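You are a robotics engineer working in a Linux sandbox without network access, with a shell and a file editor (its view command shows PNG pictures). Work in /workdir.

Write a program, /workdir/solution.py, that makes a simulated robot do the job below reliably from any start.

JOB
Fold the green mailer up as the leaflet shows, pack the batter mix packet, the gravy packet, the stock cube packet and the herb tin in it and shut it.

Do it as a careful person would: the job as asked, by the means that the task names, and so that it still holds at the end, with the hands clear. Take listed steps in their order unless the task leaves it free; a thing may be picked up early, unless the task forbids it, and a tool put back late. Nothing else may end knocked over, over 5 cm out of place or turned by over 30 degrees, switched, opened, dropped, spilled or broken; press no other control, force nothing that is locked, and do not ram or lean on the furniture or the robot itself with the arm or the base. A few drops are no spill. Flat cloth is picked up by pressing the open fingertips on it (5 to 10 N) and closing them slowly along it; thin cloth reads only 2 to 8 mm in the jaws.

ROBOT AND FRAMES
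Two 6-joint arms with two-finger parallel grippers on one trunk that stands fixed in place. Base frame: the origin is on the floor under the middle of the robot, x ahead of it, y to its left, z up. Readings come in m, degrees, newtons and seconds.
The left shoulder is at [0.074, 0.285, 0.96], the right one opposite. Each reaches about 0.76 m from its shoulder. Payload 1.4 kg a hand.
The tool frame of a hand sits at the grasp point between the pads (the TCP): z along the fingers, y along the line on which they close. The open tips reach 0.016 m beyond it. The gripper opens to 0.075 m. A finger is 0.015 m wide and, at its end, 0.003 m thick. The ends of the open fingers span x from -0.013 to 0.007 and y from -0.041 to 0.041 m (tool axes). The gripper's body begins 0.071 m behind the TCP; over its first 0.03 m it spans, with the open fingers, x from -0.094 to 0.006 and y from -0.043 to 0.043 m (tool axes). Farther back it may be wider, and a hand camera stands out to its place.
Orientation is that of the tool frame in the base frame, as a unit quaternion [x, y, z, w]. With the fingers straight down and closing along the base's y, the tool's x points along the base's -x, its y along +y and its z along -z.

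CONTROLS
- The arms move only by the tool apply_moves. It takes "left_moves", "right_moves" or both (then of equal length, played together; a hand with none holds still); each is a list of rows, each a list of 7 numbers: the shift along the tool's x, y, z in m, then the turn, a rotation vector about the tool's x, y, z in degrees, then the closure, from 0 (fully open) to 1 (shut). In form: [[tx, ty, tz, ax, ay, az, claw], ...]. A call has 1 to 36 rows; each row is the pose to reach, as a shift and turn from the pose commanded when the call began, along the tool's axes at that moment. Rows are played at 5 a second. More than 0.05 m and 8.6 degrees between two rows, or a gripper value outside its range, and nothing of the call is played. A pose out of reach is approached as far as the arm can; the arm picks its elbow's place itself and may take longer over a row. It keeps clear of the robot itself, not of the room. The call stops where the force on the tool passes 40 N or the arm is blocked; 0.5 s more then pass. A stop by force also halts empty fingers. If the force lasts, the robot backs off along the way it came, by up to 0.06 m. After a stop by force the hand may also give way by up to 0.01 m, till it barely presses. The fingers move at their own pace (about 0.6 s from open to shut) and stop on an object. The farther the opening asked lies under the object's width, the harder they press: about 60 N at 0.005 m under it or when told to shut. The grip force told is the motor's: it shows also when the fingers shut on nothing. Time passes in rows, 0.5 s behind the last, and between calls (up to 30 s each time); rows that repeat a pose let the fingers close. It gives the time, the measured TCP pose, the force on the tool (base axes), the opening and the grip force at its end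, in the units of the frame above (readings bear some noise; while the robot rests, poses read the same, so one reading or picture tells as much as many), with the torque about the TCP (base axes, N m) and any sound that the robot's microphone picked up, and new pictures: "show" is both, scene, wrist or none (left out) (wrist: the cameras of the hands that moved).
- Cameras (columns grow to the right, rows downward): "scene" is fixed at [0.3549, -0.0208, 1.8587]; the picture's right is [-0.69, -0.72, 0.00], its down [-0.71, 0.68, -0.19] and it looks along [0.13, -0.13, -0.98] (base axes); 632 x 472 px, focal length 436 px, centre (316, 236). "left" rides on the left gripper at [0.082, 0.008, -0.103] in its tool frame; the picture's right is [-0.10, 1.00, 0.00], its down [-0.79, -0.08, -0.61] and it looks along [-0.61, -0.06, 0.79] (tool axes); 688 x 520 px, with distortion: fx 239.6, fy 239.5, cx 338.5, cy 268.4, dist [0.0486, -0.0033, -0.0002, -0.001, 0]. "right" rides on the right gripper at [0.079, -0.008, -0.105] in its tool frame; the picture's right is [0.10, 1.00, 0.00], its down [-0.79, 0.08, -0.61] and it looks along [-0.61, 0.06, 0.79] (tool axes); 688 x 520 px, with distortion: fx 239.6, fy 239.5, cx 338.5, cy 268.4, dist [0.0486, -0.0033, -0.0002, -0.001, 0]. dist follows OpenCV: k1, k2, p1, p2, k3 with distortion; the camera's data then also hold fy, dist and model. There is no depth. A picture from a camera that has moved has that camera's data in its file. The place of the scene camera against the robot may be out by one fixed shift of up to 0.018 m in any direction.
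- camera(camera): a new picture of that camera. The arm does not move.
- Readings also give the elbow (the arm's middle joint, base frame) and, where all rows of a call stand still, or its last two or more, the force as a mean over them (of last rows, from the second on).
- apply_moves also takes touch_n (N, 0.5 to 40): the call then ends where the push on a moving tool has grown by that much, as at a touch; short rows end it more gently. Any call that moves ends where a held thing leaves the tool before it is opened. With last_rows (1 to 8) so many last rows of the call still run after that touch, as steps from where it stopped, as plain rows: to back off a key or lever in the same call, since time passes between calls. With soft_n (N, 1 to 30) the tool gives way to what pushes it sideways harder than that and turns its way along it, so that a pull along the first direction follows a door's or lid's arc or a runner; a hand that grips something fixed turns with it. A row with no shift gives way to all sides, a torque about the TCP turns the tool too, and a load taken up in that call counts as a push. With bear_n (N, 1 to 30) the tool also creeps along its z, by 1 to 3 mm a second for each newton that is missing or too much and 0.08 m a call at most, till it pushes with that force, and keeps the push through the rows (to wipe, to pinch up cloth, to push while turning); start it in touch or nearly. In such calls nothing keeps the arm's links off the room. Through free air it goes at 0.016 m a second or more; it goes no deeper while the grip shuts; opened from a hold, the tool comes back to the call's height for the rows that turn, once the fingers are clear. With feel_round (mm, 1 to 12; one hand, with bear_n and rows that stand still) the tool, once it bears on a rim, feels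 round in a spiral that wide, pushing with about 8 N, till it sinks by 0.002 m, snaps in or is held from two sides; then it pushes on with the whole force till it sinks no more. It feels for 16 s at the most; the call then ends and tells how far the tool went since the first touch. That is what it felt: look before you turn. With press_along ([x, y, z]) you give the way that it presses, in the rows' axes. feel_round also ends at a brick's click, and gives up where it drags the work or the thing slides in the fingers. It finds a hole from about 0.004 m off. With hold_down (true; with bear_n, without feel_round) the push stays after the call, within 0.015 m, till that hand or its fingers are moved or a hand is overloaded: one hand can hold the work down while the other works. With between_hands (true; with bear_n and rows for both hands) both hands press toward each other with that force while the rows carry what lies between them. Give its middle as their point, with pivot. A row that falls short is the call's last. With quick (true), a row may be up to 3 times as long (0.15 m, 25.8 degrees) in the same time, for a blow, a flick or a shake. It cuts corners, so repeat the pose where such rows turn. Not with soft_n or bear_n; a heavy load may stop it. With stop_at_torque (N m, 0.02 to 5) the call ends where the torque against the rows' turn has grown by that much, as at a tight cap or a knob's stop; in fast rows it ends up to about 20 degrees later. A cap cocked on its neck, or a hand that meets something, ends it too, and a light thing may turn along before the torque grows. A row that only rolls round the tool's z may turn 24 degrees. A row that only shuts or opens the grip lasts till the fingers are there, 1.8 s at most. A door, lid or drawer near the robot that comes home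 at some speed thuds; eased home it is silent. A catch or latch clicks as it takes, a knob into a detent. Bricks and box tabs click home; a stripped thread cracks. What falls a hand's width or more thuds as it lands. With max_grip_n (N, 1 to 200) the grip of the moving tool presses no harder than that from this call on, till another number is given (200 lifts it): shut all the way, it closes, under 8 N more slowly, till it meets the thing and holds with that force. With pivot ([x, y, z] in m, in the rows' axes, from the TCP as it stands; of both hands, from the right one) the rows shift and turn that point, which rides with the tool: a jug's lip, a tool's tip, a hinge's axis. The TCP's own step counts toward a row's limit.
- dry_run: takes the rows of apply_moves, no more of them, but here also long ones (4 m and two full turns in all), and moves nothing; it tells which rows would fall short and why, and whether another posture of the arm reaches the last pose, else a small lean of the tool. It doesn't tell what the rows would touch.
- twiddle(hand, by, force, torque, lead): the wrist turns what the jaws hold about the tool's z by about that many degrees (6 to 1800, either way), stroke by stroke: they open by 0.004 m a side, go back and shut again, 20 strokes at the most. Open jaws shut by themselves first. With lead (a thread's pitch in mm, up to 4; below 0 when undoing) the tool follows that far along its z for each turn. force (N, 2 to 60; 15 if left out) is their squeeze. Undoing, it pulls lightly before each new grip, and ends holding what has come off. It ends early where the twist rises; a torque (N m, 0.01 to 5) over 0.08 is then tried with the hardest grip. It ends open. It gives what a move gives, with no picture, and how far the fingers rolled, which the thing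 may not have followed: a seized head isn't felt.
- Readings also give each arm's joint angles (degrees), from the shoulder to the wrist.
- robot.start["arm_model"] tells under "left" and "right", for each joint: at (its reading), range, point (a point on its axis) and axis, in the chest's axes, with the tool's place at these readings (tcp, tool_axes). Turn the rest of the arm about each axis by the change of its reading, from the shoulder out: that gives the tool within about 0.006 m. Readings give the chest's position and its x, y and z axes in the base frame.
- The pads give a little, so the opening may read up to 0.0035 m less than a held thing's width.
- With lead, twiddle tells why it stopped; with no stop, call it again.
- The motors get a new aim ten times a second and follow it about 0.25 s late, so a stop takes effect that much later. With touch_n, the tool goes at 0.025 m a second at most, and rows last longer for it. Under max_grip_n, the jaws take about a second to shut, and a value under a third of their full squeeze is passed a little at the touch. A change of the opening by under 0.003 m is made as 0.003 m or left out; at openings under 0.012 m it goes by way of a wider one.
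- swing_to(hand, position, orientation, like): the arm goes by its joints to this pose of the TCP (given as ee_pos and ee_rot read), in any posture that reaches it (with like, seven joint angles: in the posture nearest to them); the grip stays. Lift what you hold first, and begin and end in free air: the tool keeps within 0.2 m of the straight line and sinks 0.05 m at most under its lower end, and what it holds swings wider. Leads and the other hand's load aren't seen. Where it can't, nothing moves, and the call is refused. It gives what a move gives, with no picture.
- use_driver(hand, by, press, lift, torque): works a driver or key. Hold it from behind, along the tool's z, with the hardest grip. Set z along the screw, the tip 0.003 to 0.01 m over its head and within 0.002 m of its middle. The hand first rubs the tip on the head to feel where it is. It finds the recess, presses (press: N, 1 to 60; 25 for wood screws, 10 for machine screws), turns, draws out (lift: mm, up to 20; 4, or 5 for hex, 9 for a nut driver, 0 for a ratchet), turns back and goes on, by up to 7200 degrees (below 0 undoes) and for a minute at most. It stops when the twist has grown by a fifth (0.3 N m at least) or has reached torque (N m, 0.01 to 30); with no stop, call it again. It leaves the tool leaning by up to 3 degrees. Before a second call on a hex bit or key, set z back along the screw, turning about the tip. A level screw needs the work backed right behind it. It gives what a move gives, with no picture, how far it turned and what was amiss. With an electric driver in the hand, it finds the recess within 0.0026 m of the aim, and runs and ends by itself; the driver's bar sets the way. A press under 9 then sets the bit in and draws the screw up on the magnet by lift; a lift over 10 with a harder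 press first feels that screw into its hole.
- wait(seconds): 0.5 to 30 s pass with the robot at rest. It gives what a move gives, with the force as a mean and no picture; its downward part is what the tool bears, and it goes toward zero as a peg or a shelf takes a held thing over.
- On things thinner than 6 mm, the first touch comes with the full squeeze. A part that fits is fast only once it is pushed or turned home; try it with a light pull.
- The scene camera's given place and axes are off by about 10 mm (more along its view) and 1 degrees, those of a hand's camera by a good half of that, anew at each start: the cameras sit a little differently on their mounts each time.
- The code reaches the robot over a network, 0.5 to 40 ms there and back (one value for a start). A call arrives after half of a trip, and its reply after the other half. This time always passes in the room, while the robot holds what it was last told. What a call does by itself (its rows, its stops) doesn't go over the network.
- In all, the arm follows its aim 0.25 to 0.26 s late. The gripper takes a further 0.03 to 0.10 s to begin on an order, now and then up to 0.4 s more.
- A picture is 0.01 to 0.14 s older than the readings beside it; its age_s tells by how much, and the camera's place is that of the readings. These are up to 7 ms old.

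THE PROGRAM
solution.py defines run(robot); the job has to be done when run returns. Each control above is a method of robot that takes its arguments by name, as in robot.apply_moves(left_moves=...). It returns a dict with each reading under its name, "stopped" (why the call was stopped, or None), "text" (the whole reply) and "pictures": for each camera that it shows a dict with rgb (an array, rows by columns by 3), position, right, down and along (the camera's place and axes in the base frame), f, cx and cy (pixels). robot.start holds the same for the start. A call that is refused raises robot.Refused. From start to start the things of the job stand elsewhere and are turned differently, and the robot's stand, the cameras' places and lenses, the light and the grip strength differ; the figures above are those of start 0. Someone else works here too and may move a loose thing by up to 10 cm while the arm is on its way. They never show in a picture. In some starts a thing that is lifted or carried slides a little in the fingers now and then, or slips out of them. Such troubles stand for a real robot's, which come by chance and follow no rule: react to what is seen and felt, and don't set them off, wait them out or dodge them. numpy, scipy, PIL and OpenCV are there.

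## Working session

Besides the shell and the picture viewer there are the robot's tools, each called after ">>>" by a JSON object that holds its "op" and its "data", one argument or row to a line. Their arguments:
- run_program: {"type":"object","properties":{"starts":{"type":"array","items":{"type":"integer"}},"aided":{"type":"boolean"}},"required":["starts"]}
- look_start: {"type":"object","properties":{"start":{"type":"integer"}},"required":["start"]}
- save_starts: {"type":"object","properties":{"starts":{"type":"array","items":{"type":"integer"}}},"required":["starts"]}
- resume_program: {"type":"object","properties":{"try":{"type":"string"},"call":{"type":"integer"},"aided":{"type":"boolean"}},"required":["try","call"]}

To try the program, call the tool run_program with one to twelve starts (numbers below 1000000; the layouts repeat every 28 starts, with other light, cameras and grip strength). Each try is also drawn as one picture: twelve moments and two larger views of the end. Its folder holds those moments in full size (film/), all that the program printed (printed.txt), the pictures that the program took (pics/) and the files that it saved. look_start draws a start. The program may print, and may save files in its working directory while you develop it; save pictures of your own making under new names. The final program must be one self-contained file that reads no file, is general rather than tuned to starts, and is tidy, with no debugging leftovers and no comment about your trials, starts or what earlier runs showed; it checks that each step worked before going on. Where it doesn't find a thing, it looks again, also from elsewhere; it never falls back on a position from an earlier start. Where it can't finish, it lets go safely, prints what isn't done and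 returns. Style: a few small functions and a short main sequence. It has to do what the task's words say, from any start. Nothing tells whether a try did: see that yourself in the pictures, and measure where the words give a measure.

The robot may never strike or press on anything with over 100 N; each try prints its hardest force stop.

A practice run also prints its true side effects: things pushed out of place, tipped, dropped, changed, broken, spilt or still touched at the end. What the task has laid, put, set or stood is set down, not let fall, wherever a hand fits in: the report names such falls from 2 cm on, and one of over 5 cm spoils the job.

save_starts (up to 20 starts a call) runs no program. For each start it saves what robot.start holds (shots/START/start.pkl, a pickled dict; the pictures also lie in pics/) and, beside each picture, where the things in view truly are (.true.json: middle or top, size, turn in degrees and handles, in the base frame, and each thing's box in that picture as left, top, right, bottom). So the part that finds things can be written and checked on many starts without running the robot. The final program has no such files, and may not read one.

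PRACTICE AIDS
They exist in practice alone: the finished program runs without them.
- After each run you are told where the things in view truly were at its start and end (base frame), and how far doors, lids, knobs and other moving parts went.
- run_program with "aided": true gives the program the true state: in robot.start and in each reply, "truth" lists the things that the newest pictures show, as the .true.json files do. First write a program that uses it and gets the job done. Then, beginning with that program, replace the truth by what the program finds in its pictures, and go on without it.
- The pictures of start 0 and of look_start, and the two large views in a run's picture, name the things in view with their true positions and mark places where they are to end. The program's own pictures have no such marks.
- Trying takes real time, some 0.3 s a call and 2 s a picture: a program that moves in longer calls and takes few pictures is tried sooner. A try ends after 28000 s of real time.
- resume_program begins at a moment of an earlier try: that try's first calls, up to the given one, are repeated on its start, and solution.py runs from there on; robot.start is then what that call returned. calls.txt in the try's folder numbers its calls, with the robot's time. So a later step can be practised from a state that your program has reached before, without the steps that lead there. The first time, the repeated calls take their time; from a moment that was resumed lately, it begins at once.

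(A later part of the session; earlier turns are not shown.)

```bash
cd /workdir; cat src/f_pack.py src/g_main.py; cat dev/wrap.py
```

```text
# ---------------------------------------------------------------- finding the things to pack

Item = namedtuple('Item', 'name size pinkness warmth slot')
ITEMS = (
    Item('batter mix packet', (85, 48, 22), (-9, -0.12), (0.14, 9), (-36, -22)),
    Item('gravy packet', (75, 42, 21), (0.1, 0.38), (0.04, 9), (41, 33)),
    Item('stock cube packet', (70, 34, 19), (0.33, 9), (0.1, 9), (-43, 35)),
    Item('herb tin', (58, 40, 20), (-0.02, 9), (-9, -0.33), (49, -24)),
)
CELL = 1.5


def likeness(view, lens, item, plane, reach):
    """A map of a plane: 1 where the picture has the item's colour, and -1 where it hasn't."""
    cells = np.dstack(np.meshgrid(*(np.arange(-half, half + 0.1, CELL) for half in reach)))
    pixels = np.float32(view.pixels(lens, plane.place + cells @ plane.rot.T[:2]))
    unlettered = cv2.morphologyEx(cv2.remap(view.rgb, pixels, None, cv2.INTER_LINEAR), cv2.MORPH_OPEN,
                                  cv2.getStructuringElement(cv2.MORPH_ELLIPSE, (7, 7)))
    red, green, blue = cv2.split(np.log(unlettered + np.float32(15 + 0.23 * np.percentile(unlettered, 85))))
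    margins = [np.minimum(tint - low, high - tint) for tint, (low, high) in
               ((red - 2 * green + blue, item.pinkness), (red - blue, item.warmth))]
    return np.clip(np.minimum(*margins) / 0.04, -1, 1)


def stencil(item, yaw, eye):
    """Plus on the item's top and minus round it, leaving out where the eye sees its sides and their mirror image."""
    top = vec((1, 1), (-1, 1), (-1, -1), (1, -1)) * item.size[:2] / 2 @ rz(-yaw)[:2, :2]
    mirrored = top + np.clip((eye[:2] - top) * 2 * item.size[2] / (eye[2] + 2 * item.size[2]), -45, 45)
    on_top, outline = np.zeros((2, 141, 141), np.float32)
    for picture, corners in ((on_top, top), (outline, np.r_[top, mirrored])):
        cv2.fillConvexPoly(picture, cv2.convexHull(np.int32((corners / CELL + 70) * 16)), 1, shift=4)
    ring = cv2.dilate(outline, np.ones((11, 11))) - outline
    return (on_top / on_top.sum() - ring / ring.sum()) / 2


def find(rig, view, item, plane, reach):
    """The place and turn of the item's top, if the picture shows it within reach of a level plane's middle."""
    lens = rig.lens(view)
    for reach, yaws in ((reach, range(-90, 90, 10)), ((24, 24), range(-14, 15))):
        evidence, fits = likeness(view, lens, item, plane, vec(*reach) + 70 * CELL), []
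        for yaw in yaws:
            weights = stencil(item, yaw, (lens.eye - plane.place) @ plane.rot)
            _, score, _, cell = cv2.minMaxLoc(cv2.matchTemplate(evidence, weights, cv2.TM_CCORR))
            fits.append((score, yaw, cell))
        score, yaw, cell = max(fits)
        plane = Aim(plane.place + plane.rot[:, :2] @ (vec(*cell) * CELL - reach), plane.rot @ rz(yaw))
    return plane if score > 0.55 else None


LOOKOUTS = (((400, -130, 170), (60, 20, 15)), ((420, -280, 190), (0, 0, 0)), ((520, -200, 190), (20, 10, 35)),
            ((330, 0, 190), (50, 50, 15)), ((330, -420, 190), (-30, -30, 0)))


def search(rig, item, first=0):
    """Look for an item all over the table, from one place after another."""
    for place, leaning in LOOKOUTS[first:] + LOOKOUTS[:first]:
        rig.right.travel(rig.local(Aim(vec(*place), lean(*leaning), FULL_GAP)))
        for camera in ('right', 'scene'):
            top = find(rig, rig.view(camera), item, rig.local(Aim(vec(500, -60, 24), np.eye(3))), (300, 480))
            if top:
                return top
    raise Unfinished(f"the {item.name} isn't to be seen")


# ---------------------------------------------------------------- packing

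EASY_REACH = 515


def astride_item(arm, place, rolls, crosswise, gap):
    """The jaws at a place, as near upright as the arm's reach and the room allow; None if it is out of reach."""
    def cost(option):
        tilt, cross, aim = option
        by_mailer = (arm.crowding([aim]) - arm.crowding([aim], False)) * (gap > 0)
        return abs(tilt - 12) + 3 * abs(cross) + (by_mailer + arm.crowding([shifted(aim, 60 * UP)], False)) / 10

    def in_reach(option):
        return all(joint_room(arm.plain_joints(shifted(option[2], height * UP))) > 4 for height in (0, 60))

    options = [(tilt, cross, Aim(place, turn(heading(roll) * cross) @ lean(roll, roll, tilt), gap))
               for roll in rolls for cross in crosswise for tilt in range(-12, 37, 4)]
    return min(filter(in_reach, options), key=cost, default=[None])[-1]


def taking(arm, item, top):
    """The open jaws astride an item or, if it is too far off for that, the shut ones on its top."""
    yaw, (_, bearing) = atan(top.rot[1, 0], top.rot[0, 0]), arm.from_shoulder(top.place)
    return (astride_item(arm, vec(*top.place[:2], 4), (yaw, yaw + 180), range(-8, 9, 4), item.size[1] + 26)
            or Aim(top.place, lean(bearing + 70, bearing, 50), 0))


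def close_in(rig, item, top):
    """Go over an item till the hand's camera shows it right below. Gives the aim that takes it."""
    for _ in range(4):
        aim = taking(rig.right, item, top)
        rig.right.travel(shifted(aim, 25 * UP - 40 * aim.rot[:, 2]))
        last, top = top, find(rig, rig.view('right'), item, top, (150, 150))
        if not top:
            break
        if np.linalg.norm(top.place - last.place) < 10 and abs(turn_between(last.rot, top.rot)[2]) < 8:
            return Aim(aim.place + top.place - last.place, top.rot @ last.rot.T @ aim.rot, aim.gap)
    raise Stopped(f"the {item.name} isn't where it was seen")


def lower(arm, aim):
    """Go down along the fingers till they touch, or what they hold does. Gives their height."""
    arm.move(shifted(aim, 10 * UP - 28 * aim.rot[:, 2]), step=15, track=2, hold=3)
    arm.move(aim, Aim(force=-UP), step=6, track=2, most=1)
    return arm.felt_place()[2]


def draw_nearer(arm, aim):
    distance, bearing = arm.from_shoulder(aim.place)
    lower(arm, aim)
    arm.move(Aim(force=-3 * UP), Aim(aim.place - heading(bearing) * (distance - EASY_REACH)), step=8, track=3, most=2)
    arm.withdraw()


def pick_up(arm, item, aim):
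    height = lower(arm, aim)
    if height > 19:
        raise Stopped(f"the fingers don't get down beside the {item.name}")
    arm.move(Aim(vec(*aim.place[:2], height + 2), force=NO_FORCE), keep=True)
    arm.grip(0, 12)
    if not item.size[2] - 5 < arm.opening() < item.size[1] + 7:
        raise Stopped(f'the jaws missed the {item.name}')
    arm.rig.taken.add(item.name)
    arm.move(shifted(arm.aim(), 55 * UP), step=15)


def set_down(arm, aim):
    lower(arm, aim)
    arm.withdraw(arm.opening() + 10, -100 * aim.rot[:, 2])


def set_in(arm, item):
    """Carry an item to its slot and set it down, the hand leaning away from the lid."""
    slot = vec(*item.slot, CARD + 1)
    aim = astride_item(arm, slot, [180], [-14 * (slot[1] > 0)], 0) or Aim(slot, lean(180, 150, 30), 0)
    for go, goal in ((arm.travel, Aim(vec(190, 0, 95), aim.rot, 0)), (arm.approach, shifted(aim, -98 * aim.rot[:, 2])),
                     (lambda aim: set_down(arm, aim), aim)):
        if arm.opening() < 10:
            raise Stopped(f'the {item.name} slipped out')
        go(goal)


def pack_item(rig, item, effort):
    arm, aim = rig.right, close_in(rig, item, search(rig, item, effort))
    if not aim.gap:
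        return draw_nearer(arm, aim)
    pick_up(arm, item, aim)
    try:
        set_in(arm, item)
    except Stopped:
        if arm.gap == 0 and arm.opening() > 10:
            arm.travel(Aim(aim.place + 60 * UP, aim.rot, 0))
            set_down(arm, aim._replace(gap=0))
        raise


def is_packed(rig, item):
    if item.name not in rig.taken:
        return False
    rig.right.travel(Aim(vec(10, -10, 115), lean(180, 175, 14), FULL_GAP))
    view = rig.view('right')
    inside = likeness(view, rig.lens(view), item, Aim(24 * UP, np.eye(3)), (96, 63))
    return np.sum(inside > 0) * CELL ** 2 > 0.35 * item.size[0] * item.size[1]


def pack(rig):
    """Bring the mailer within the right hand's reach, and pack first what is easy to reach."""
    def remoteness(item):
        aim = taking(rig.right, item, search(rig, item))
        return 0 if aim.gap else rig.right.from_shoulder(aim.place)[0]

    folding_spot, rig.spot = rig.spot, rig.spot - vec(0, 130, 0)
    for item in sorted(ITEMS, key=remoteness):
        until(rig, lambda: on_spot(rig), carry_to_spot)
        until(rig, lambda: is_packed(rig, item), pack_item, item)
    rig.spot = folding_spot


# ---------------------------------------------------------------- the job

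STEPS = (
    ('find the mailer', survey),
    ('lay it within reach', lambda rig: until(rig, lambda: on_spot(rig), slide_blank)),
    ('fold the front wall', lambda rig: until(rig, lambda: rig.angle('front') > 84, raise_front)),
    ('fold the back wall', lambda rig: until(rig, lambda: rig.angle('back') > 82, raise_back)),
    ('fold the ears in', lambda rig: fold_on_both_sides(rig, 'front ear', 'back ear')),
    ('fold the side walls', fold_side_walls),
    ('pack the packets and the tin', pack),
    ("fold the lid's wings", lambda rig: fold_on_both_sides(rig, 'wing')),
    ('fold the tuck flap and shut the lid', shut_lid),
)


def run(robot):
    rig = Rig(robot)
    for number, (_, step) in enumerate(STEPS):
        try:
            step(rig)
        except (Unfinished, Stopped, robot.Refused) as trouble:
            print(f'Gave up ({trouble}). Not done:', '; '.join(name for name, _ in STEPS[number:]))
            let_go(rig)
            return
    print('The mailer is folded, packed and shut.')
"""appended to the core for development runs: logging, saved views, checkpoints"""
import sys,os,pickle,traceback,time
sys.path.insert(0,'/workdir/dev')
from col import gap as _armgap
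_TRUE={'front':'front wall','back':'back wall','lid':'lid','tuck':'tuck flap'}; _AB={'front':'F','back':'B','lid':'Lid','tuck':'Tk'}
for _h in SIDE:
    for _n,_a,_t in(('front ear','Fe','front ear'),('back ear','Be','back ear'),('wing','W','lid wing'),('outer','O','outer wall'),('top','T','wall top'),('inner','I','inner wall')):
        _TRUE[f'{_h} {_n}']=f'{_h} {_t}'; _AB[f'{_h} {_n}']=_h[0].upper()+_a
class _D: n=0; truth={}; shown={}; now={}; m=None; dep=0; t0=time.time(); where={}
def _log(*a):
    with open('log.txt','a') as f: print(*a,file=f)
def _f(v): return ' '.join(str(int(round(x))) for x in v)
def _tag():
    fr=sys._getframe(2); names=[]
    while fr:
        n=fr.f_code.co_name
        if not n.startswith(('_','<')) and n not in('move','until','run','grip'): names.append(n)
        if n=='run': break
        fr=fr.f_back
    return '<'.join(names[:2] if names and names[0] in('withdraw','press_on','travel','approach') else names[:1])
class _Robot:
    def __init__(s,r): s.r=r; s.start=r.start; s.Refused=r.Refused; s.see(r.start)
    def see(s,r):
        _D.now={t['name'].replace('green mailer ',''):t for t in r.get('truth',[])}; _D.truth.update(_D.now)
    def __getattr__(s,k):
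        def call(**kw):
            r=getattr(s.r,k)(**kw); _D.n+=1; s.see(r)
            for a,b in r.items():
                if 'out of reach' in a or 'leant' in a or a=='heard' or (a=='stopped' and b): _log(f'   !#{_D.n}',a[:40],str(b)[:110])
            if r.get('stopped') and 'blocked' in r['stopped']: open('blocked.txt','a').write(r['text']+'\n')
            if 'left_ee_pos' in r:
                g=_armgap(read_joints(r,'left'),read_joints(r,'right'),1-r['left_finger_gap']/.075,1-r['right_finger_gap']/.075)
                if g<.008: _log(f'   !#{_D.n} GAP',round(g*1000))
            return r
        return call
def _changes():
    t=''; m=_D.now.get('green mailer')
    if m:
        v=vec(m['centre'][0]*1000,m['centre'][1]*1000,m['yaw'])
        if _D.m is None: _D.m=v
        d=v-_D.m
        if abs(d).max()>1.9 or m['tilt']>2: t+=f" M+({_f(rz(-v[2])@vec(d[0],d[1],0)+d[2]*UP)} t{m['tilt']})"; _D.m=v
    for k,n in _TRUE.items():
        if n in _D.now and abs(_D.now[n]['now']-_D.shown.get(k,0))>1.9: _D.shown[k]=_D.now[n]['now']; t+=f" {_AB[k]}={_D.shown[k]:.0f}"
    for n,x in _D.now.items():
        if 'packet' in n or 'tin' in n or 'tray' in n:
            v=vec(*(1000*vec(*x['centre'])-TABLE*UP),x.get('yaw',0),x.get('tilt',0))
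            if abs(v-_D.where.setdefault(n,v)).max()>3: _D.where[n]=v; t+=f' {n[:5]}({_f(v)})'
    return t
def _state(arm):
    a,b=arm.aim(),arm.aim_at(arm.reading())
    return f"{arm.hand[0]}({_f(b.place)}) e({_f(b.place-a.place)}) F({_f(vec(*arm.rig.reply[arm.hand+'_contact_force'])@arm.rig.axes())}) g{arm.opening():.0f}"
_move,_grip,_update,_until,_near,_play=Rig.move,Arm.grip,Tracker.update,until,nearest_joints,Rig.play
def _m(s,paths,**k):
    _D.miss=0; _D.tag=_tag()
    try: _move(s,paths,**k)
    finally:
        c=_changes()
        if c or _D.miss or not _D.tag.startswith(('travel','withdraw')) or any(np.linalg.norm(a.felt_place()-a.aim().place)>14 for a in paths):
            _log(f'#{_D.n} {_D.tag}',' '.join(_state(a) for a in paths)+c,f'IK!{_D.miss:.0f}' if _D.miss else '')
def _p(s,orders,grip=None):
    _play(s,orders,grip)
    if any(v in getattr(_D,'tag','') for v in VERBOSE): _log(f'     #{_D.n}',' '.join(_state(a) for a in orders[0])+_changes())
def _g(s,*a,**k):
    _D.tag=''; _grip(s,*a,**k)
    if not _tag().startswith('withdraw'): _log(f'#{_D.n} grip',_state(s)+_changes())
def _nj(hand,place,rot,point,errors):
    q=_near(hand,place,rot,point,errors); e=np.linalg.norm(turn_between(posture(hand,q+errors(q)).rot,rot))
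    if e>1: _D.miss=max(getattr(_D,'miss',0),e)
    return q
def _u(T,views,unsure,touched):
    os.makedirs('v',exist_ok=True); t0=time.process_time()
    pack=lambda v:{**{k:(tuple(x) if k=='given' else x) for k,x in v.__dict__.items() if k not in('green','rgb')},'rgb':cv2.imencode('.png',v.rgb)[1]}
    pickle.dump(([pack(v) for v in views],{k:x for k,x in T.__dict__.items()},list(unsure),touched,_D.truth),open(f'v/{_D.n}.pkl','wb'))
    res=[]; st=Tracker.settle
    def spy(*a): res.append(st(*a)); return res[-1]
    tip=lambda v:(lambda P:rz(-T.frame()[1])@(P.tcp+P.rot@FINGERTIP-T.frame()[0]))(posture(v.camera,v.joints[v.camera]+T.joint_errors(v.camera,v.joints[v.camera])))
    a=tip(views[-1]) if views[-1].camera!='scene' else 0
    Tracker.settle=spy
    try: ok=_update(T,views,unsure,touched)
    finally: Tracker.settle=st
    t=f"#{_D.n} LOOK {''.join(v.camera[0] for v in views)} {' '.join(f'{x:.2f}' for x in res)}"
    if len(views)==1 and views[0].camera!='scene': t+=f' d({_f(tip(views[0])-a)})'
    else: t+=f" at({_f(T['place'])})"
    m=_D.truth.get('green mailer')
    if m: t+=f" err({_f(T['place']-vec(m['centre'][0]*1000,m['centre'][1]*1000,m['yaw']))})"
    for k,n in _TRUE.items():
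        tr=_D.truth.get(n,{}).get('now')
        if k in unsure or (tr is not None and abs(T[k][0]-tr)>7 and len(views)>1 and _AB[k][1:] not in('T','I')): t+=f" {_AB[k]}~{T[k][0]:.0f}"+(f"/{tr:.0f}" if tr is not None else '')
    _log(t+_changes()); return ok
def _save(rig,name):
    os.makedirs('st',exist_ok=True)
    arms={h:{k:(tuple(x) if k=='told' else x) for k,x in a.__dict__.items() if k!='rig'} for h,a in rig.arms.items()}
    own={k:x for k,x in rig.__dict__.items() if k not in('robot','arms','left','right','tracker')}; own['reply']={k:x for k,x in rig.reply.items() if k!='pictures'}
    pickle.dump((own,arms,rig.tracker.__dict__,_D.step,_D.n,_D.truth),open(f'st/{_D.n}.pkl','wb'))
    _log(f'== #{_D.n} {name} t={rig.reply["clock"]:.0f} real={time.time()-_D.t0:.0f}')
class _Halt(BaseException): pass
def until(rig,done,action,*args):
    def _act(*a):
        name=' '.join([action.__name__]+[x if isinstance(x,str) else x.hand if isinstance(x,Arm) else x.name[:5] for x in args if isinstance(x,(str,Arm,Item))]+[str(a[-1])])
        _save(rig,name)
        if STOP and re.search(STOP,name): raise _Halt
        action(*a)
    _act.__name__=action.__name__; _until(rig,done,_act,*args)
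Rig.move,Arm.grip,Tracker.update,nearest_joints,Rig.play=_m,_g,_u,_nj,_p
def _load(rig,path):
    own,arms,T,first,_D.n,_D.truth=pickle.load(open(path,'rb')); rig.__dict__.update(own); rig.tracker.__dict__.update(T)
    for h,a in arms.items(): rig.arms[h].__dict__.update(a); rig.arms[h].told=Aim(*a['told'])
    _D.shown={k:_D.truth[n]['now'] for k,n in _TRUE.items() if n in _D.truth}; return first
def run(robot):
    rig=Rig(_Robot(robot)); first=_load(rig,RESUME) if RESUME else 0
    try:
        for _D.step in range(first,len(STEPS)):
            if _D.step in SKIP: continue
            if _D.step>first: _save(rig,'STEP '+STEPS[_D.step][0])
            STEPS[_D.step][1](rig)
        _save(rig,'END')
    except _Halt: pass
    except Exception as e: _log('EXC',repr(e),[(x.name,x.lineno) for x in traceback.extract_tb(e.__traceback__) if not x.name.startswith(('_','until'))][-4:])
    print(open('log.txt').read().strip().split('\n')[-1][:200])
_like=likeness
def likeness(view,lens,item,plane,reach):
    e=_like(view,lens,item,plane,reach)
    if reach[0]==96:
        x,m=_D.truth.get(item.name),_D.truth.get('green mailer'); t=f'PACK #{_D.n} {item.name[:5]} share {np.sum(e>0)*CELL**2/item.size[0]/item.size[1]:.2f}'
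        if x and m: t+=f" off({_f((rz(-m['yaw'])@(vec(*x['centre'])-m['centre'])*1000-vec(*item.slot,item.size[2]/2+1.5)))} y{(x['yaw']-m['yaw']+90)%180-90:.0f} t{x['tilt']})"
        os.makedirs('f',exist_ok=True); cv2.imwrite(f'f/{_D.n}_in.png',view.rgb[...,::-1]); _log(t)
    return e
_find=find
def find(rig,view,item,plane,reach):
    sc=[]; mm=cv2.minMaxLoc
    def spy(a): r=mm(a); sc.append(r[1]); return r
    cv2.minMaxLoc=spy
    try: top=_find(rig,view,item,plane,reach)
    finally: cv2.minMaxLoc=mm
    t=f'#{_D.n} FIND {view.camera[0]} {item.name[:5]} {max(sc[-29:]):.2f}'; x=_D.truth.get(item.name)
    if top:
        yaw=atan(top.rot[1,0],top.rot[0,0]); t+=f' at({_f(top.place[:2])} {yaw:.0f})'
        if x: t+=f" err({_f(rig.to_base(top.place)[:2]-1000*vec(*x['centre'][:2]))} {(yaw+rig.tracker.frame()[1]-x['yaw']+90)%180-90:.0f})"
    m=_D.truth.get('green mailer')
    os.makedirs('f',exist_ok=True); cv2.imwrite(f'f/{_D.n}_{item.name[:4]}.png',view.rgb[...,::-1])
    _log(t); return top
RESUME=STOP=None; VERBOSE=(); SKIP=()
def mark(*names):
    "checkpoints before these functions"
    for n in names:
        def _w(*a,_f0=globals()[n],_n=n):
            _save(a[0] if isinstance(a[0],Rig) else a[0].rig,'before '+_n)
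            if STOP and re.search(STOP,'before '+_n): raise _Halt
            return _f0(*a)
        globals()[n]=_w
def snap(rig,name,cams=('scene','left','right')):
    "pictures for the developer alone"
    t={}
    for c in cams:
        im=rig.robot.camera(camera=c)['pictures'][c]['rgb']; t.update(_D.now); cv2.imwrite(f'snap_{name}_{c}.png',(im if c=='scene' else im[::-1,::-1])[...,::-1])
    _log('SNAP',name,' '.join(f"{_AB[k]}={t[n]['now']}" for k,n in _TRUE.items() if n in t))
def peek(rig,*names):
    "true angles for the developer alone"
    t={}
    for c in('scene','left','right'):
        if all(_TRUE[k] in t for k in names): break
        rig.robot.camera(camera=c); t.update(_D.now)
    _log('      PEEK',' '.join(f"{_AB[k]}={t[_TRUE[k]]['now']}" for k in names if _TRUE[k] in t))
```

```bash
cd /workdir; cat src/c_track.py
```

```text
# ---------------------------------------------------------------- pictures

Lens = namedtuple('Lens', 'eye axes')
Edges = namedtuple('Edges', 'panel points across open')


def greenness(rgb):
    """Above 0.06 on the mailer's faces; below it on wood, on grey things and on the card's cut edges."""
    red, green, blue = cv2.split(cv2.GaussianBlur(rgb.astype(np.float32), (0, 0), 0.7))
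    return (green - np.maximum(red, 0.88 * blue)) / (green + red + 20)


def twists(points, axes):
    """The motions (shift of the base frame's origin, turn) made by a degree about each axis."""
    return np.radians(np.c_[np.cross(points, axes), axes])


def pose_twists(place, axes):
    return np.r_[np.c_[axes.T, np.zeros((3, 3))], twists(np.tile(place, (3, 1)), axes.T)]


def read_pose(reply, hand):
    return vec(*reply[hand + '_ee_pos']) * 1000, Rotation.from_quat(reply[hand + '_ee_rot']).as_matrix()


def read_joints(reply, hand):
    return joints_for(hand, *read_pose(reply, hand))


class View:
    """A picture with the readings that go with it."""

    def __init__(self, camera, picture, reply):
        self.camera, self.rgb = camera, picture['rgb']
        self.green = greenness(self.rgb)
        self.focal = vec(picture['f'], picture.get('fy', picture['f']))
        self.centre = vec(picture['cx'], picture['cy'])
        self.distortion = vec(*picture.get('dist', np.zeros(5)))
        axes = Rotation.from_matrix(vec(picture['right'], picture['down'], picture['along']).T).as_matrix()
        self.given = Lens(vec(*picture['position']) * 1000, axes)
        self.joints = {hand: read_joints(reply, hand) for hand in SIDE}
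        self.gaps = {hand: reply[hand + '_finger_gap'] * 1000 for hand in SIDE}

    def pixels(self, lens, points):
        local = (points - lens.eye) @ lens.axes
        flat = local[..., :2] / np.maximum(local[..., 2:], 1)
        k1, k2, p1, p2, _ = self.distortion
        square = np.minimum(np.sum(flat ** 2, axis=-1, keepdims=True), 6)
        bent = flat * (1 + k1 * square + k2 * square ** 2 + 2 * np.clip(flat, -3, 3) @ [[p2], [p1]]) + square * [p2, p1]
        return bent * self.focal + self.centre

    def shows(self, lens, balls, points):
        """Which of the points lie in the picture, and not behind an arm."""
        pixels, sight = self.pixels(lens, points), unit(points - lens.eye)
        middles, radii = balls
        along = np.clip(sight @ (middles - lens.eye).T, 0, np.linalg.norm(points - lens.eye, axis=1)[:, None])
        clear = np.linalg.norm(lens.eye + along[..., None] * sight[:, None] - middles, axis=2) > radii
        inside = (pixels > 4) & (pixels < vec(*self.green.shape[::-1]) - 4)
        return inside.all(axis=1) & clear.all(axis=1) & (sight @ lens.axes[:, 2] > 0.3)

    def green_at(self, pixels):
        return map_coordinates(self.green, [pixels[..., 1], pixels[..., 0]], order=1, mode='nearest')

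    def green_within(self, lens, outlines):
        """For each of several sets of outlines, by how much the green within them outweighs the wood."""
        evidence = cv2.resize(np.float32(self.green > 0.07) - (self.green < -0.04), None, None, 0.25, 0.25, cv2.INTER_AREA)
        scores = []
        for polygons in zip(*(np.int32(np.clip(self.pixels(lens, outline), -9999, 9999) / 4) for outline in outlines)):
            covered = np.zeros_like(evidence)
            for polygon in polygons:
                cv2.fillConvexPoly(covered, polygon, 1)
            scores.append(np.vdot(covered, evidence))
        return vec(*scores) / np.sqrt(np.sum(evidence > 0) + 1)

    def edges(self, lens, shape, balls, chosen=slice(None)):
        """The points of the rim at which green should end in this picture.

        `across` is a step of about a pixel off the card; `open` marks those with no card behind.
        """
        panel, flat, outward, cut = (part[chosen] for part in RIM)
        rots = shape.rots[panel]
        points = np.einsum('nij,nj->ni', rots, flat) + shape.shifts[panel]
        outward, normal = np.einsum('nij,nj->ni', rots, outward), rots[:, :, 2]
        normal = normal * np.sign(np.sum(normal * (lens.eye - points), axis=1, keepdims=True))
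        points = points + normal * CARD / 2
        reach = np.linalg.norm(points - lens.eye, axis=1)
        sight = (points - lens.eye) / reach[:, None]
        across = unit(np.cross(sight, np.cross(normal, outward)))
        across *= np.sign(np.sum(across * outward, axis=1, keepdims=True))
        pixel = reach / self.focal[0]
        cut_width = -CARD * np.sum(across * normal, axis=1) / pixel
        across *= pixel[:, None]
        is_open = np.isinf(shape.first_hit(lens.eye, points + across * (3 + 4 / pixel[:, None])))
        seen = self.shows(lens, balls, points) & (is_open | (cut & (cut_width > 1.2)))
        seen &= (1 - shape.first_hit(lens.eye, points)) * reach < 1
        seen &= np.isfinite(shape.first_hit(lens.eye, points - across * (2 + 1 / pixel[:, None])))
        points = points + ~cut[:, None] * outward * CARD / 2
        return Edges(panel[seen], points[seen], across[seen], is_open[seen])

    def edge_strength(self, lens, edges, radius):
        """Steps across each edge, and how plainly green ends at each of them."""
        start = self.pixels(lens, edges.points)
        step = self.pixels(lens, edges.points + edges.across) - start
        steps = np.arange(-radius - 6, radius + 6.01, 0.5)
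        line = start[:, None] + steps[:, None] * step[:, None]
        aside = step[:, None, ::-1] * [1.5, -1.5]
        green = sum(self.green_at(line + k * aside) for k in (-1, 0, 1)) / 3
        at = np.arange(12, len(steps) - 12)
        plain = (green[:, at - 5] > 0.06) & (np.minimum(green[:, at + 2], green[:, at + 4]) < 0.07)
        plain &= ~edges.open[:, None] | (green[:, at + 11] < 0.06)
        return steps[at], np.where(plain, np.maximum(green[:, at - 2] - green[:, at + 2], 0), 0)


# ---------------------------------------------------------------- fitting the model to pictures

ARM_DOUBTS = {
    'offset': vec(1.2, 3, 3, 3.5, 1.5, 1.5),            # of each joint's reading
    'sag': vec(1e-3, 0.12, 0.12, 0.5, 0.5, 0.5),        # degrees for each N m of the arm's weight
    'local': vec(0.15, 0.2, 0.2, 0.3, 0.3, 0.3),        # what holds only near the posture last seen
    'mount': vec(2.5, 2.5, 2.5, 0.5, 0.5, 0.5),         # of the hand's camera, in the tool's axes
}
LOCAL_RANGE = 60.0
GOOD_FIT = 0.55


def likely_folds(crease):
    if 'outer' not in crease:
        return [{crease: angle} for angle in range(-50, 120, 4)]
    curls = [(outer, *curl) for outer in range(0, 70, 4) for curl in ((0, 0), (55, 3), (55, 50))] + [(90, 80, 99)]
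    return [side_folded(crease.split()[0], *angles) for angles in curls]


class Tracker:
    """A Kalman filter over the mailer's place and creases and the errors of the cameras and arms."""

    def __init__(self):
        doubts = {'place': vec(30, 30, 10), 'scene': vec(14, 14, 20, 1, 1, 1)}
        doubts.update({name: vec(0.3) for name in CREASES})
        doubts.update({f'{hand} {name}': doubt for hand in SIDE for name, doubt in ARM_DOUBTS.items()})
        ends = np.cumsum([len(doubt) for doubt in doubts.values()])
        self.part = {name: slice(end - len(doubt), end) for (name, doubt), end in zip(doubts.items(), ends)}
        self.state = np.zeros(ends[-1])
        self.cover = np.diag(np.concatenate(list(doubts.values())) ** 2)
        self.seen_at = {hand: np.zeros(6) for hand in SIDE}

    def __getitem__(self, name):
        return self.state[self.part[name]]

    def assume(self, name, value, doubt):
        part = self.part[name]
        self.state[part] = value
        self.cover[part, :] = self.cover[:, part] = 0
        self.loosen(name, doubt)

    def loosen(self, name, doubt):
        part = self.part[name]
        self.cover[part, part] += np.diag(np.atleast_1d(doubt) ** 2)

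    def doubt(self, name):
        return np.sqrt(np.diag(self.cover)[self.part[name]])

    def angles(self):
        return {name: self[name][0] for name in CREASES}

    def frame(self):
        x, y, yaw = self['place']
        return vec(x, y, TABLE), yaw

    def shape(self, changes=()):
        return Shape({**self.angles(), **dict(changes)}, *self.frame())

    def nearness(self, hand, joints):
        return np.exp(-np.linalg.norm(joints - self.seen_at[hand]) / LOCAL_RANGE)

    def joint_errors(self, hand, joints):
        return (self[hand + ' offset'] + self[hand + ' sag'] * weight_torques(hand, joints)
                + self[hand + ' local'] * self.nearness(hand, joints))

    def lens(self, view):
        """The camera's true pose, and how it moves with each number of the state."""
        motions = np.zeros((len(self.state), 6))
        hand = view.camera
        if hand == 'scene':
            error = self['scene']
            lens = Lens(view.given.eye + view.given.axes @ error[:3], view.given.axes @ turn(error[3:]))
            motions[self.part['scene']] = pose_twists(*lens)
            return lens, motions
        joints, error = view.joints[hand], self[hand + ' mount']
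        read, true = posture(hand, joints), posture(hand, joints + self.joint_errors(hand, joints))
        lens = Lens(true.tcp + true.rot @ (read.rot.T @ (view.given.eye - read.tcp) + error[:3]),
                    true.rot @ turn(error[3:]) @ read.rot.T @ view.given.axes)
        by_joint = twists(true.points, true.axes)
        motions[self.part[hand + ' offset']] = motions[self.part[hand + ' local']] = by_joint
        motions[self.part[hand + ' sag']] = by_joint * weight_torques(hand, joints)[:, None]
        motions[self.part[hand + ' mount']] = pose_twists(lens.eye, true.rot)
        return lens, motions

    def balls(self, view):
        """What the arms hide from this camera."""
        middles, radii = [], []
        for hand, joints in view.joints.items():
            balls = arm_balls(hand, joints + self.joint_errors(hand, joints), view.gaps[hand])
            keep = slice(-3 if hand == view.camera else None)
            middles.append(balls[0][keep])
            radii.append(balls[1][keep] + (1 if hand == view.camera else 6))
        return np.concatenate(middles), np.concatenate(radii)

    def take_in(self, view):
        """Forget as much of an arm's local error as it has moved since its last picture."""
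        hand = view.camera
        if hand in SIDE:
            kept = 0.9 * self.nearness(hand, view.joints[hand])
            part = self.part[hand + ' local']
            self.state[part] *= kept
            self.cover[part, :] *= kept
            self.cover[:, part] *= kept
            self.loosen(hand + ' local', ARM_DOUBTS['local'] * np.sqrt(1 - kept ** 2))
            self.seen_at[hand] = view.joints[hand]

    def measure(self, view, shape, widest):
        """For each edge that was found: how far off it is, how that changes with the state, and its noise."""
        lens, camera_motions = self.lens(view)
        edges = view.edges(lens, shape, self.balls(view))
        pixel = np.linalg.norm(edges.across, axis=1)
        pull = edges.across / pixel[:, None] ** 2
        wrench = np.c_[pull, np.cross(edges.points, pull)]
        slopes = -wrench @ camera_motions.T
        slopes[:, self.part['place']] = wrench @ pose_twists(self.frame()[0], np.eye(3))[[0, 1, 5]].T
        creases = slice(self.part[CREASES[0]].start, self.part[CREASES[-1]].stop)
        slopes[:, creases] = wrench @ twists(*map(np.array, zip(*shape.hinges))).T * MOVED_BY[edges.panel]
        noise = np.hypot(0.4, 0.7 / pixel)
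        radius = np.minimum(3 * np.sqrt(np.sum(slopes @ self.cover * slopes, axis=1)), widest) + 2.5 * noise
        steps, strength = view.edge_strength(lens, edges, int(radius.max(initial=1)) + 2)
        nearby = np.clip(1 - (steps / radius[:, None]) ** 2, 0, 1)
        best = np.argmax((np.minimum(strength, 0.06) + 0.1 * strength) * nearby, axis=1)
        peak = strength ** 2 * (abs(steps - steps[best, None]) <= 2)
        found = (strength * (nearby > 0)).max(axis=1, initial=0) > 0.035
        off = peak @ steps / (peak.sum(axis=1) + 1e-12)
        return off[found], slopes[found], noise[found], len(found)

    def refine(self, views):
        """Fit the state to the views. Gives how many edges then agree, and how many should."""
        prior, information = self.state.copy(), np.linalg.inv(self.cover)
        for widest in (45, 45, 32, 22, 14, 9, 5, 3, 1.5, 1):
            shape = self.shape()
            *parts, expected = zip(*(self.measure(view, shape, widest) for view in views))
            off, slopes, noise = map(np.concatenate, parts)
            change = np.zeros(len(prior))
            for spread in (widest, widest / 3, widest / 6):
                rest = off - slopes @ change
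                scale = np.hypot(noise, spread / 2)
                weights = 1 / (8 * scale ** 2 * (1 + (rest / (1.5 * scale)) ** 2))
                total = information + slopes.T * weights @ slopes
                change = np.linalg.solve(total, slopes.T * weights @ off + information @ (prior - self.state))
            self.state = self.state + change
        self.cover = np.linalg.inv(total)
        return int(np.sum(abs(off - slopes @ change) < 2 * noise + 0.5)), sum(expected)

    def agreement(self, views, crease, folds):
        """How well the pictures bear out each way to fold what hangs on a crease, by edges that nothing else explains."""
        chosen = MOVED_BY[RIM.panel, CREASES.index(crease)]
        shapes = [*map(self.shape, folds)]
        scores = np.zeros(len(folds))
        for view in views:
            lens, balls = self.lens(view)[0], self.balls(view)
            others = np.concatenate([view.edges(lens, shape, balls, ~chosen).points for shape in shapes[::len(shapes) // 3]])
            for k, shape in enumerate(shapes):
                edges = view.edges(lens, shape, balls, chosen)
                steps, strength = view.edge_strength(lens, edges, 7)
                slack = 1.2 + 2.5 / np.linalg.norm(edges.across, axis=1, keepdims=True)
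                hits = np.minimum(strength / 0.05, 1) * np.clip(1.5 - abs(steps) / slack, 0, 1)
                its_own = np.all(cdist(view.pixels(lens, edges.points), view.pixels(lens, others)) > 1.5 * slack, axis=1)
                scores[k] += np.sum(hits.max(axis=1, initial=0)[its_own] - 0.4)
        return scores

    def locate(self, views, reach, turned_by):
        """Try the mailer all round its last place, and take the pose that covers the most green and the least wood."""
        outlines = Shape(self.angles()).outlines()
        for steps in (np.linspace(-1, 1, 15), np.linspace(-0.15, 0.15, 11)):
            origin, yaw = self.frame()
            spots, yaws = origin + reach * vec(*((x, y, 0) for x in steps for y in steps)), yaw + turned_by * steps
            scores = [sum(view.green_within(self.lens(view)[0], [spots[:, None] + outline @ rz(-yaw) for outline in outlines])
                          for view in views) for yaw in yaws]
            row, column = divmod(np.argmax(scores), len(spots))
            self.assume('place', [*spots[column, :2], yaws[row]], vec(20, 20, 5))

    def settle(self, views, unsure):
        """Refine, and do so again where another angle of an unsure crease suits the pictures better."""
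        state, cover = self.state.copy(), self.cover.copy()
        agreeing, expected = self.refine(views)
        for crease in unsure:
            folds = [{}, *likely_folds(crease)]
            scores = self.agreement(views, crease, folds)
            best = folds[np.argmax(scores)]
            if scores.max() > scores[0] + 3 and any(abs(angle - self[name]) > 5 for name, angle in best.items()):
                for name, angle in best.items():
                    state[self.part[name]] = angle
                self.state, self.cover = state.copy(), cover.copy()
                agreeing, expected = self.refine(views)
        return (agreeing + 10) / (expected + 10)

    def update(self, views, unsure, touched):
        """Take in new pictures. Tells whether the model fits them."""
        self.loosen('place', vec(12, 12, 5) if touched else vec(0.5, 0.5, 0.2))
        for crease in CREASES:
            self.loosen(crease, 8 if crease in unsure else 3 if touched and abs(self[crease][0]) > 5 else 0.5)
        for view in views:
            self.take_in(view)
        before = self.state.copy(), self.cover.copy()
        fits = [(self.settle(views, unsure), self.state, self.cover)]
        if fits[0][0] < GOOD_FIT:
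            self.state, self.cover = before
            if views[0].camera != 'scene':
                return False
            self.locate(views, 170, 60)
            fits.append((self.settle(views, unsure), self.state, self.cover))
        share, self.state, self.cover = max(fits, key=lambda fit: fit[0])
        return share > GOOD_FIT / 2
```

```bash
cd /workdir; cut -c1-200 runs/113_start20/log.txt | head -70
```

```text
#5 LOOK slr 0.96 at(339 189 -94) err(-1 -6 -1)
#10 LOOK slr 0.91 at(342 188 -94) err(2 -7 -1)
#15 LOOK slr 0.97 at(340 185 -94) err(0 -10 -1)
== #15 STEP lay it within reach t=24 real=23
== #15 slide_blank 0 t=24 real=23
#20 LOOK slr 0.95 at(340 184 -94) err(0 -11 -1)
#21 touch_down l(-184 83 15) e(2 -1 1) F(-1 0 0) g0 r(188 -87 13) e(2 -3 -1) F(0 -1 1) g0 
#24 touch_down l(-186 83 6) e(0 -1 6) F(0 -1 8) g0 r(186 -84 -1) e(0 0 -1) F(0 1 4) g0 
#25 slide_blank l(-178 80 8) e(-12 16 2) F(-1 4 1) g0 r(181 -75 -1) e(15 -11 0) F(3 -2 2) g0 
#30 slide_blank l(-217 72 7) e(0 -3 1) F(0 -2 3) g0 r(142 -34 -1) e(17 -7 0) F(6 -1 4) g0 M+(-29 21 5 t0) 
#31 slide_blank l(-220 74 7) e(9 -12 3) F(3 -3 2) g0 r(143 -37 1) e(5 2 -3) F(-3 2 0) g0 
#32 slide_blank l(-232 92 59) e(0 4 -1) F(-1 1 -1) g0 r(143 -38 56) e(3 3 -4) F(0 0 0) g0 
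#37 LOOK slr 0.97 at(359 211 -89) err(-1 -13 -1)
== #37 slide_blank 1 t=53 real=59
#42 LOOK slr 0.95 at(359 211 -89) err(-1 -13 -1)
#43 touch_down l(-183 80 12) e(3 -4 -2) F(0 -1 0) g0 r(187 -88 13) e(1 -4 -1) F(0 0 0) g0 
#46 touch_down l(-184 81 5) e(2 -3 5) F(2 -3 11) g0 r(187 -86 0) e(1 -2 0) F(2 -2 5) g0 
#47 slide_blank l(-176 77 8) e(-11 14 2) F(-2 3 1) g0 r(183 -80 0) e(18 -17 1) F(4 -4 2) g0 
#50 slide_blank l(-178 70 6) e(2 -4 1) F(1 -2 3) g0 r(172 -73 1) e(24 -15 1) F(6 -4 5) g0 M+(3 -3 2 t0) 
#51 slide_blank l(-184 74 6) e(9 -14 2) F(1 -3 3) g0 r(170 -75 2) e(10 -4 -2) F(-2 1 0) g0 M+(-2 0 -1 t0) 
#52 slide_blank l(-196 91 60) e(0 0 0) F(0 -1 -1) g0 r(167 -75 54) e(4 -1 -6) F(0 0 -2) g0 
#57 LOOK slr 0.97 at(357 212 -88) err(0 -13 -1)
== #57 slide_blank 2 t=76 real=84
#62 LOOK slr 0.95 at(357 212 -88) err(0 -13 -1)
#63 touch_down l(-183 82 13) e(3 -2 -1) F(0 0 0) g0 r(187 -88 11) e(1 -4 -3) F(0 0 1) g0 
#66 touch_down l(-184 84 5) e(2 0 5) F(1 1 7) g0 r(187 -86 0) e(1 -2 0) F(1 -2 5) g0 
#67 slide_blank l(-174 79 7) e(-10 17 2) F(-2 4 1) g0 r(181 -78 1) e(17 -16 1) F(3 -4 2) g0 
#70 slide_blank l(-177 72 6) e(0 -6 1) F(0 -2 2) g0 r(165 -67 1) e(19 -11 1) F(5 -3 4) g0 M+(-3 -1 2 t0) 
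#71 slide_blank l(-185 78 6) e(6 -14 2) F(2 -2 1) g0 r(166 -69 2) e(6 2 -2) F(-1 3 1) g0 
#72 slide_blank l(-196 100 60) e(-3 4 0) F(0 1 0) g0 r(162 -71 59) e(-1 2 -1) F(0 0 0) g0 
#77 LOOK slr 0.97 at(355 215 -87) err(0 -13 -1)
== #77 slide_blank 3 t=99 real=108
#82 LOOK slr 0.95 at(355 215 -87) err(0 -13 -1)
#83 touch_down l(-184 85 12) e(2 1 -2) F(0 0 1) g0 r(185 -86 12) e(-1 -2 -2) F(0 0 1) g0 
#86 touch_down l(-185 86 5) e(1 2 5) F(0 3 12) g0 r(186 -85 1) e(0 -1 1) F(0 0 4) g0 
#87 slide_blank l(-174 77 7) e(-11 16 2) F(-2 4 2) g0 r(183 -80 1) e(20 -19 1) F(3 -4 2) g0 
#90 slide_blank l(-173 73 5) e(-2 -9 0) F(0 -3 2) g0 r(166 -68 1) e(19 -12 0) F(7 -4 4) g0 M+(-2 -2 1 t0) 
#91 slide_blank l(-184 82 6) e(2 -16 2) F(1 -3 1) g0 r(167 -70 3) e(5 2 -1) F(-2 3 2) g0 
#92 slide_blank l(-193 106 60) e(-4 5 0) F(0 0 -1) g0 r(165 -72 56) e(0 3 -4) F(1 0 -1) g0 
#97 LOOK slr 0.97 at(352 216 -86) err(-1 -13 -1)
EXC Unfinished("slide blank didn't work") [('run', 1804), ('<lambda>', 1668)]
```

```bash
cd /workdir; awk '/pack_item herb  0/,0' runs/113_start21/log.txt | cut -c1-220 | head -70
```

```text
== #212 pack_item herb  0 t=276 real=359
#214 FIND r herb  0.06
#215 FIND s herb  0.77 at(594 33 43) err(-12 -4 -11)
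#217 FIND r herb  0.82 at(601 30 53) err(-16 -11 -1)
#219 FIND r herb  0.79 at(603 30 53) err(-16 -14 -1)
#222 lower r(600 25 40) e(0 0 -1) F(0 0 1) g66 
#227 lower r(604 31 5) e(1 1 1) F(0 0 3) g66 
#228 pick_up r(604 31 5) e(1 1 -1) F(1 1 2) g66 
#229 grip r(606 29 6) e(3 -1 -1) F(0 0 0) g43 herb (398 -427 14 -37 0) small(474 -325 6 -37 0)
#230 pick_up r(603 25 54) e(-1 -5 -8) F(0 -1 -4) g43 herb (392 -423 60 -38 2) small(470 -325 29 -38 9) 
#231 travel<set_in r(192 -3 92) e(2 -3 -3) F(2 -2 0) g0 herb (391 -400 14 -50 0) 
#236 LOOK slr 0.95 at(383 167 -93) err(6 -9 -2)
PACK #238 herb  share 0.00 off(527 48 2 y41 t0)
== #238 pack_item herb  1 t=313 real=395
#239 travel<search r(447 55 185) e(2 -2 -5) F(1 -2 0) g75 small(467 -307 6 -36 0) 
#240 FIND r herb  0.89 at(579 23 43) err(-12 -12 0)
#242 FIND r herb  0.84 at(581 19 43) err(-16 -14 0)
#245 lower r(577 13 39) e(1 -2 -2) F(-1 1 1) g66 
#250 lower r(581 19 4) e(0 0 0) F(-1 -1 3) g66 
#251 pick_up r(580 19 5) e(0 1 -1) F(0 1 2) g66 
#252 grip r(581 19 5) e(1 0 -1) F(0 1 3) g47 herb (389 -403 14 -37 0) small(473 -307 6 -37 0)
#260 LOOK slr 0.95 at(383 167 -93) err(6 -9 -2)
PACK #262 herb  share 0.00 off(527 49 2 y55 t0)
== #262 pack_item herb  2 t=349 real=425
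#264 FIND r herb  0.00
#265 FIND s herb  0.83 at(574 24 53) err(-11 -7 -4)
#267 FIND r herb  0.84 at(580 20 53) err(-16 -13 -4)
#270 lower r(578 15 40) e(1 0 -1) F(-1 0 1) g66 
#275 lower r(580 20 4) e(0 1 0) F(0 0 2) g66 
#276 pick_up r(580 21 5) e(0 1 -1) F(0 -1 1) g66 
#277 grip r(581 20 6) e(1 0 -1) F(-1 0 0) g43
#278 pick_up r(579 13 56) e(-1 -7 -5) F(1 1 -4) g44 herb (383 -400 62 -38 2) small(467 -308 30 -38 9) 
#279 travel<set_in r(190 -2 92) e(0 -2 -3) F(2 -1 0) g0 herb (371 -383 19 -9 10) 
#284 LOOK slr 0.95 at(383 167 -93) err(6 -9 -2)
PACK #286 herb  share 0.00 off(510 28 7 y82 t10)
== #286 pack_item herb  3 t=385 real=460
#288 FIND r herb  0.11
#289 FIND s herb  0.82 at(557 1 83) err(-12 -7 -1)
#290 travel<close_in r(555 -11 64) e(-1 -4 -4) F(-1 -3 0) g66 small(467 -290 6 -36 0) 
#291 FIND r herb  0.80 at(562 5 83) err(-9 -12 -1)
#294 lower r(561 1 40) e(-1 1 -1) F(0 0 0) g66 
#299 lower r(562 3 5) e(-1 -2 1) F(0 -2 4) g66 
#300 pick_up r(563 3 6) e(0 -2 -1) F(1 -1 3) g66 
#301 grip r(563 4 6) e(0 -1 -1) F(-1 0 5) g42
#302 pick_up r(563 2 59) e(0 -3 -3) F(0 0 -1) g42 herb (369 -384 71 -9 11) 
#303 travel<set_in r(192 -6 91) e(2 -6 -4) F(1 -2 1) g42 herb (370 -18 103 87 11) 
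#304 travel<approach r(70 -29 95) e(0 -5 -5) F(3 -2 -1) g42 herb (349 106 107 88 11) 
#305 LOOK r 0.89 d(1 2 0) err(4 -8 -1)
#309 lower r(54 -22 40) e(-1 2 -1) F(0 0 -1) g42 herb (356 121 52 88 11) 
#314 lower r(48 -24 6) e(-1 0 2) F(5 -1 4) g42 herb (355 127 19 88 11) 
#317 withdraw<set_down r(65 -23 98) e(-4 1 -3) F(0 -1 0) g52 herb (355 126 13 87 0) 
#322 LOOK slr 0.94 at(383 167 -93) err(6 -9 -2)
PACK #324 herb  share 1.02 off(1 3 1 y-2 t0)
== #324 END t=430 real=501
```

```bash
cd /workdir; awk '/== #199/,0' runs/113_start13/log.txt | cut -c1-220 | head -32; echo; awk '/== #254/,0' runs/113_start35/log.txt | cut -c1-220 | head -24
```

```text
== #199 pack_item stock 0 t=266 real=341
#201 FIND r stock 0.67 at(484 268 102) err(0 22 -80)
#203 FIND r stock 0.92 at(504 264 -178) err(-4 3 0)
#205 FIND r stock 0.94 at(502 265 -175) err(-2 5 3)
#208 lower r(501 245 51) e(-1 1 -1) F(0 0 0) g1 
#212 lower r(501 266 22) e(-1 1 -2) F(-1 -3 1) g1 
#217 draw_nearer r(498 184 24) e(1 0 0) F(-1 2 -1) g1 
#224 LOOK slr 0.93 at(385 168 -90) err(0 4 0)
== #224 pack_item stock 1 t=293 real=364
#226 FIND r stock 0.88 at(503 260 6) err(-6 3 3)
#228 FIND r stock 0.95 at(506 261 6) err(-4 0 3)
#231 lower r(506 241 52) e(1 1 0) F(0 -2 2) g0 
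#235 lower r(505 263 22) e(-1 1 -2) F(0 -2 2) g0 
#239 draw_nearer r(501 185 23) e(0 0 -1) F(1 1 -1) g0 
#246 LOOK slr 0.93 at(385 168 -90) err(0 4 0)
== #246 pack_item stock 2 t=320 real=387
#248 FIND r stock 0.93 at(502 264 -0) err(-1 4 -2)
#250 FIND r stock 0.94 at(506 261 5) err(-4 0 3)
#253 lower r(507 237 48) e(0 -3 -4) F(1 -1 2) g0 
#257 lower r(507 261 22) e(0 0 -2) F(0 -2 2) g0 
#261 draw_nearer r(501 184 23) e(0 -1 -1) F(0 2 -2) g0 
#268 LOOK slr 0.93 at(385 168 -89) err(0 4 1)
== #268 pack_item stock 3 t=346 real=407
#270 FIND r stock 0.00
#271 FIND s stock 0.92 at(496 265 -1) err(0 10 -2)
#273 FIND r stock 0.93 at(506 261 4) err(-4 0 3)
#275 FIND r stock 0.95 at(506 261 4) err(-4 0 3)
#278 lower r(506 240 51) e(1 0 -1) F(-1 -2 0) g0 
#282 lower r(507 260 22) e(0 0 -2) F(0 -2 1) g0 
#286 draw_nearer r(499 185 25) e(-2 0 1) F(0 2 -1) g0 
#293 LOOK slr 0.93 at(385 168 -89) err(0 4 1)
EXC Unfinished("pack item didn't work") [('run', 1804), ('pack', 1660)]

== #254 pack_item batte 0 t=335 real=408
#256 FIND r batte 0.96 at(330 308 4) err(14 5 0)
#258 FIND r batte 0.94 at(336 307 5) err(12 -1 1)
#261 lower r(342 289 51) e(0 2 -1) F(0 0 0) g0 
#265 lower r(335 308 25) e(-1 1 1) F(1 -2 2) g0 
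#271 draw_nearer r(365 201 23) e(0 -1 -1) F(0 1 0) g0 batte(654 -174 15 -90 0) 
#278 LOOK slr 0.88 at(384 181 -93) err(9 3 1)
== #278 pack_item batte 1 t=361 real=430
#280 FIND r batte 0.69 at(355 292 127) err(0 -17 -56)
#282 FIND r batte 0.95 at(337 298 -177) err(7 1 0)
#284 FIND r batte 0.92 at(332 306 -176) err(15 6 1)
#287 lower r(337 284 48) e(0 -1 -4) F(1 -1 0) g0 
#291 lower r(330 306 25) e(-2 1 1) F(1 -3 2) g0 
#297 draw_nearer r(362 203 25) e(1 1 1) F(-1 2 -2) g0 batte(649 -176 15 -90 0) 
#304 LOOK slr 0.89 at(384 181 -93) err(9 3 1)
== #304 pack_item batte 2 t=392 real=455
#306 FIND r batte 0.97 at(342 299 3) err(13 -2 0)
#308 FIND r batte 0.91 at(337 299 4) err(13 3 1)
#311 lower r(342 278 50) e(-1 -1 -2) F(1 -1 1) g0 
#315 lower r(336 300 25) e(-1 1 1) F(1 -3 3) g0 
#320 draw_nearer r(364 203 22) e(0 1 -2) F(0 2 -1) g0 batte(645 -178 15 -91 0) 
#327 LOOK slr 0.88 at(384 181 -93) err(9 3 1)
== #327 pack_item batte 3 t=418 real=475
#329 FIND r batte 0.64 at(321 299 109) err(19 21 -73)
```

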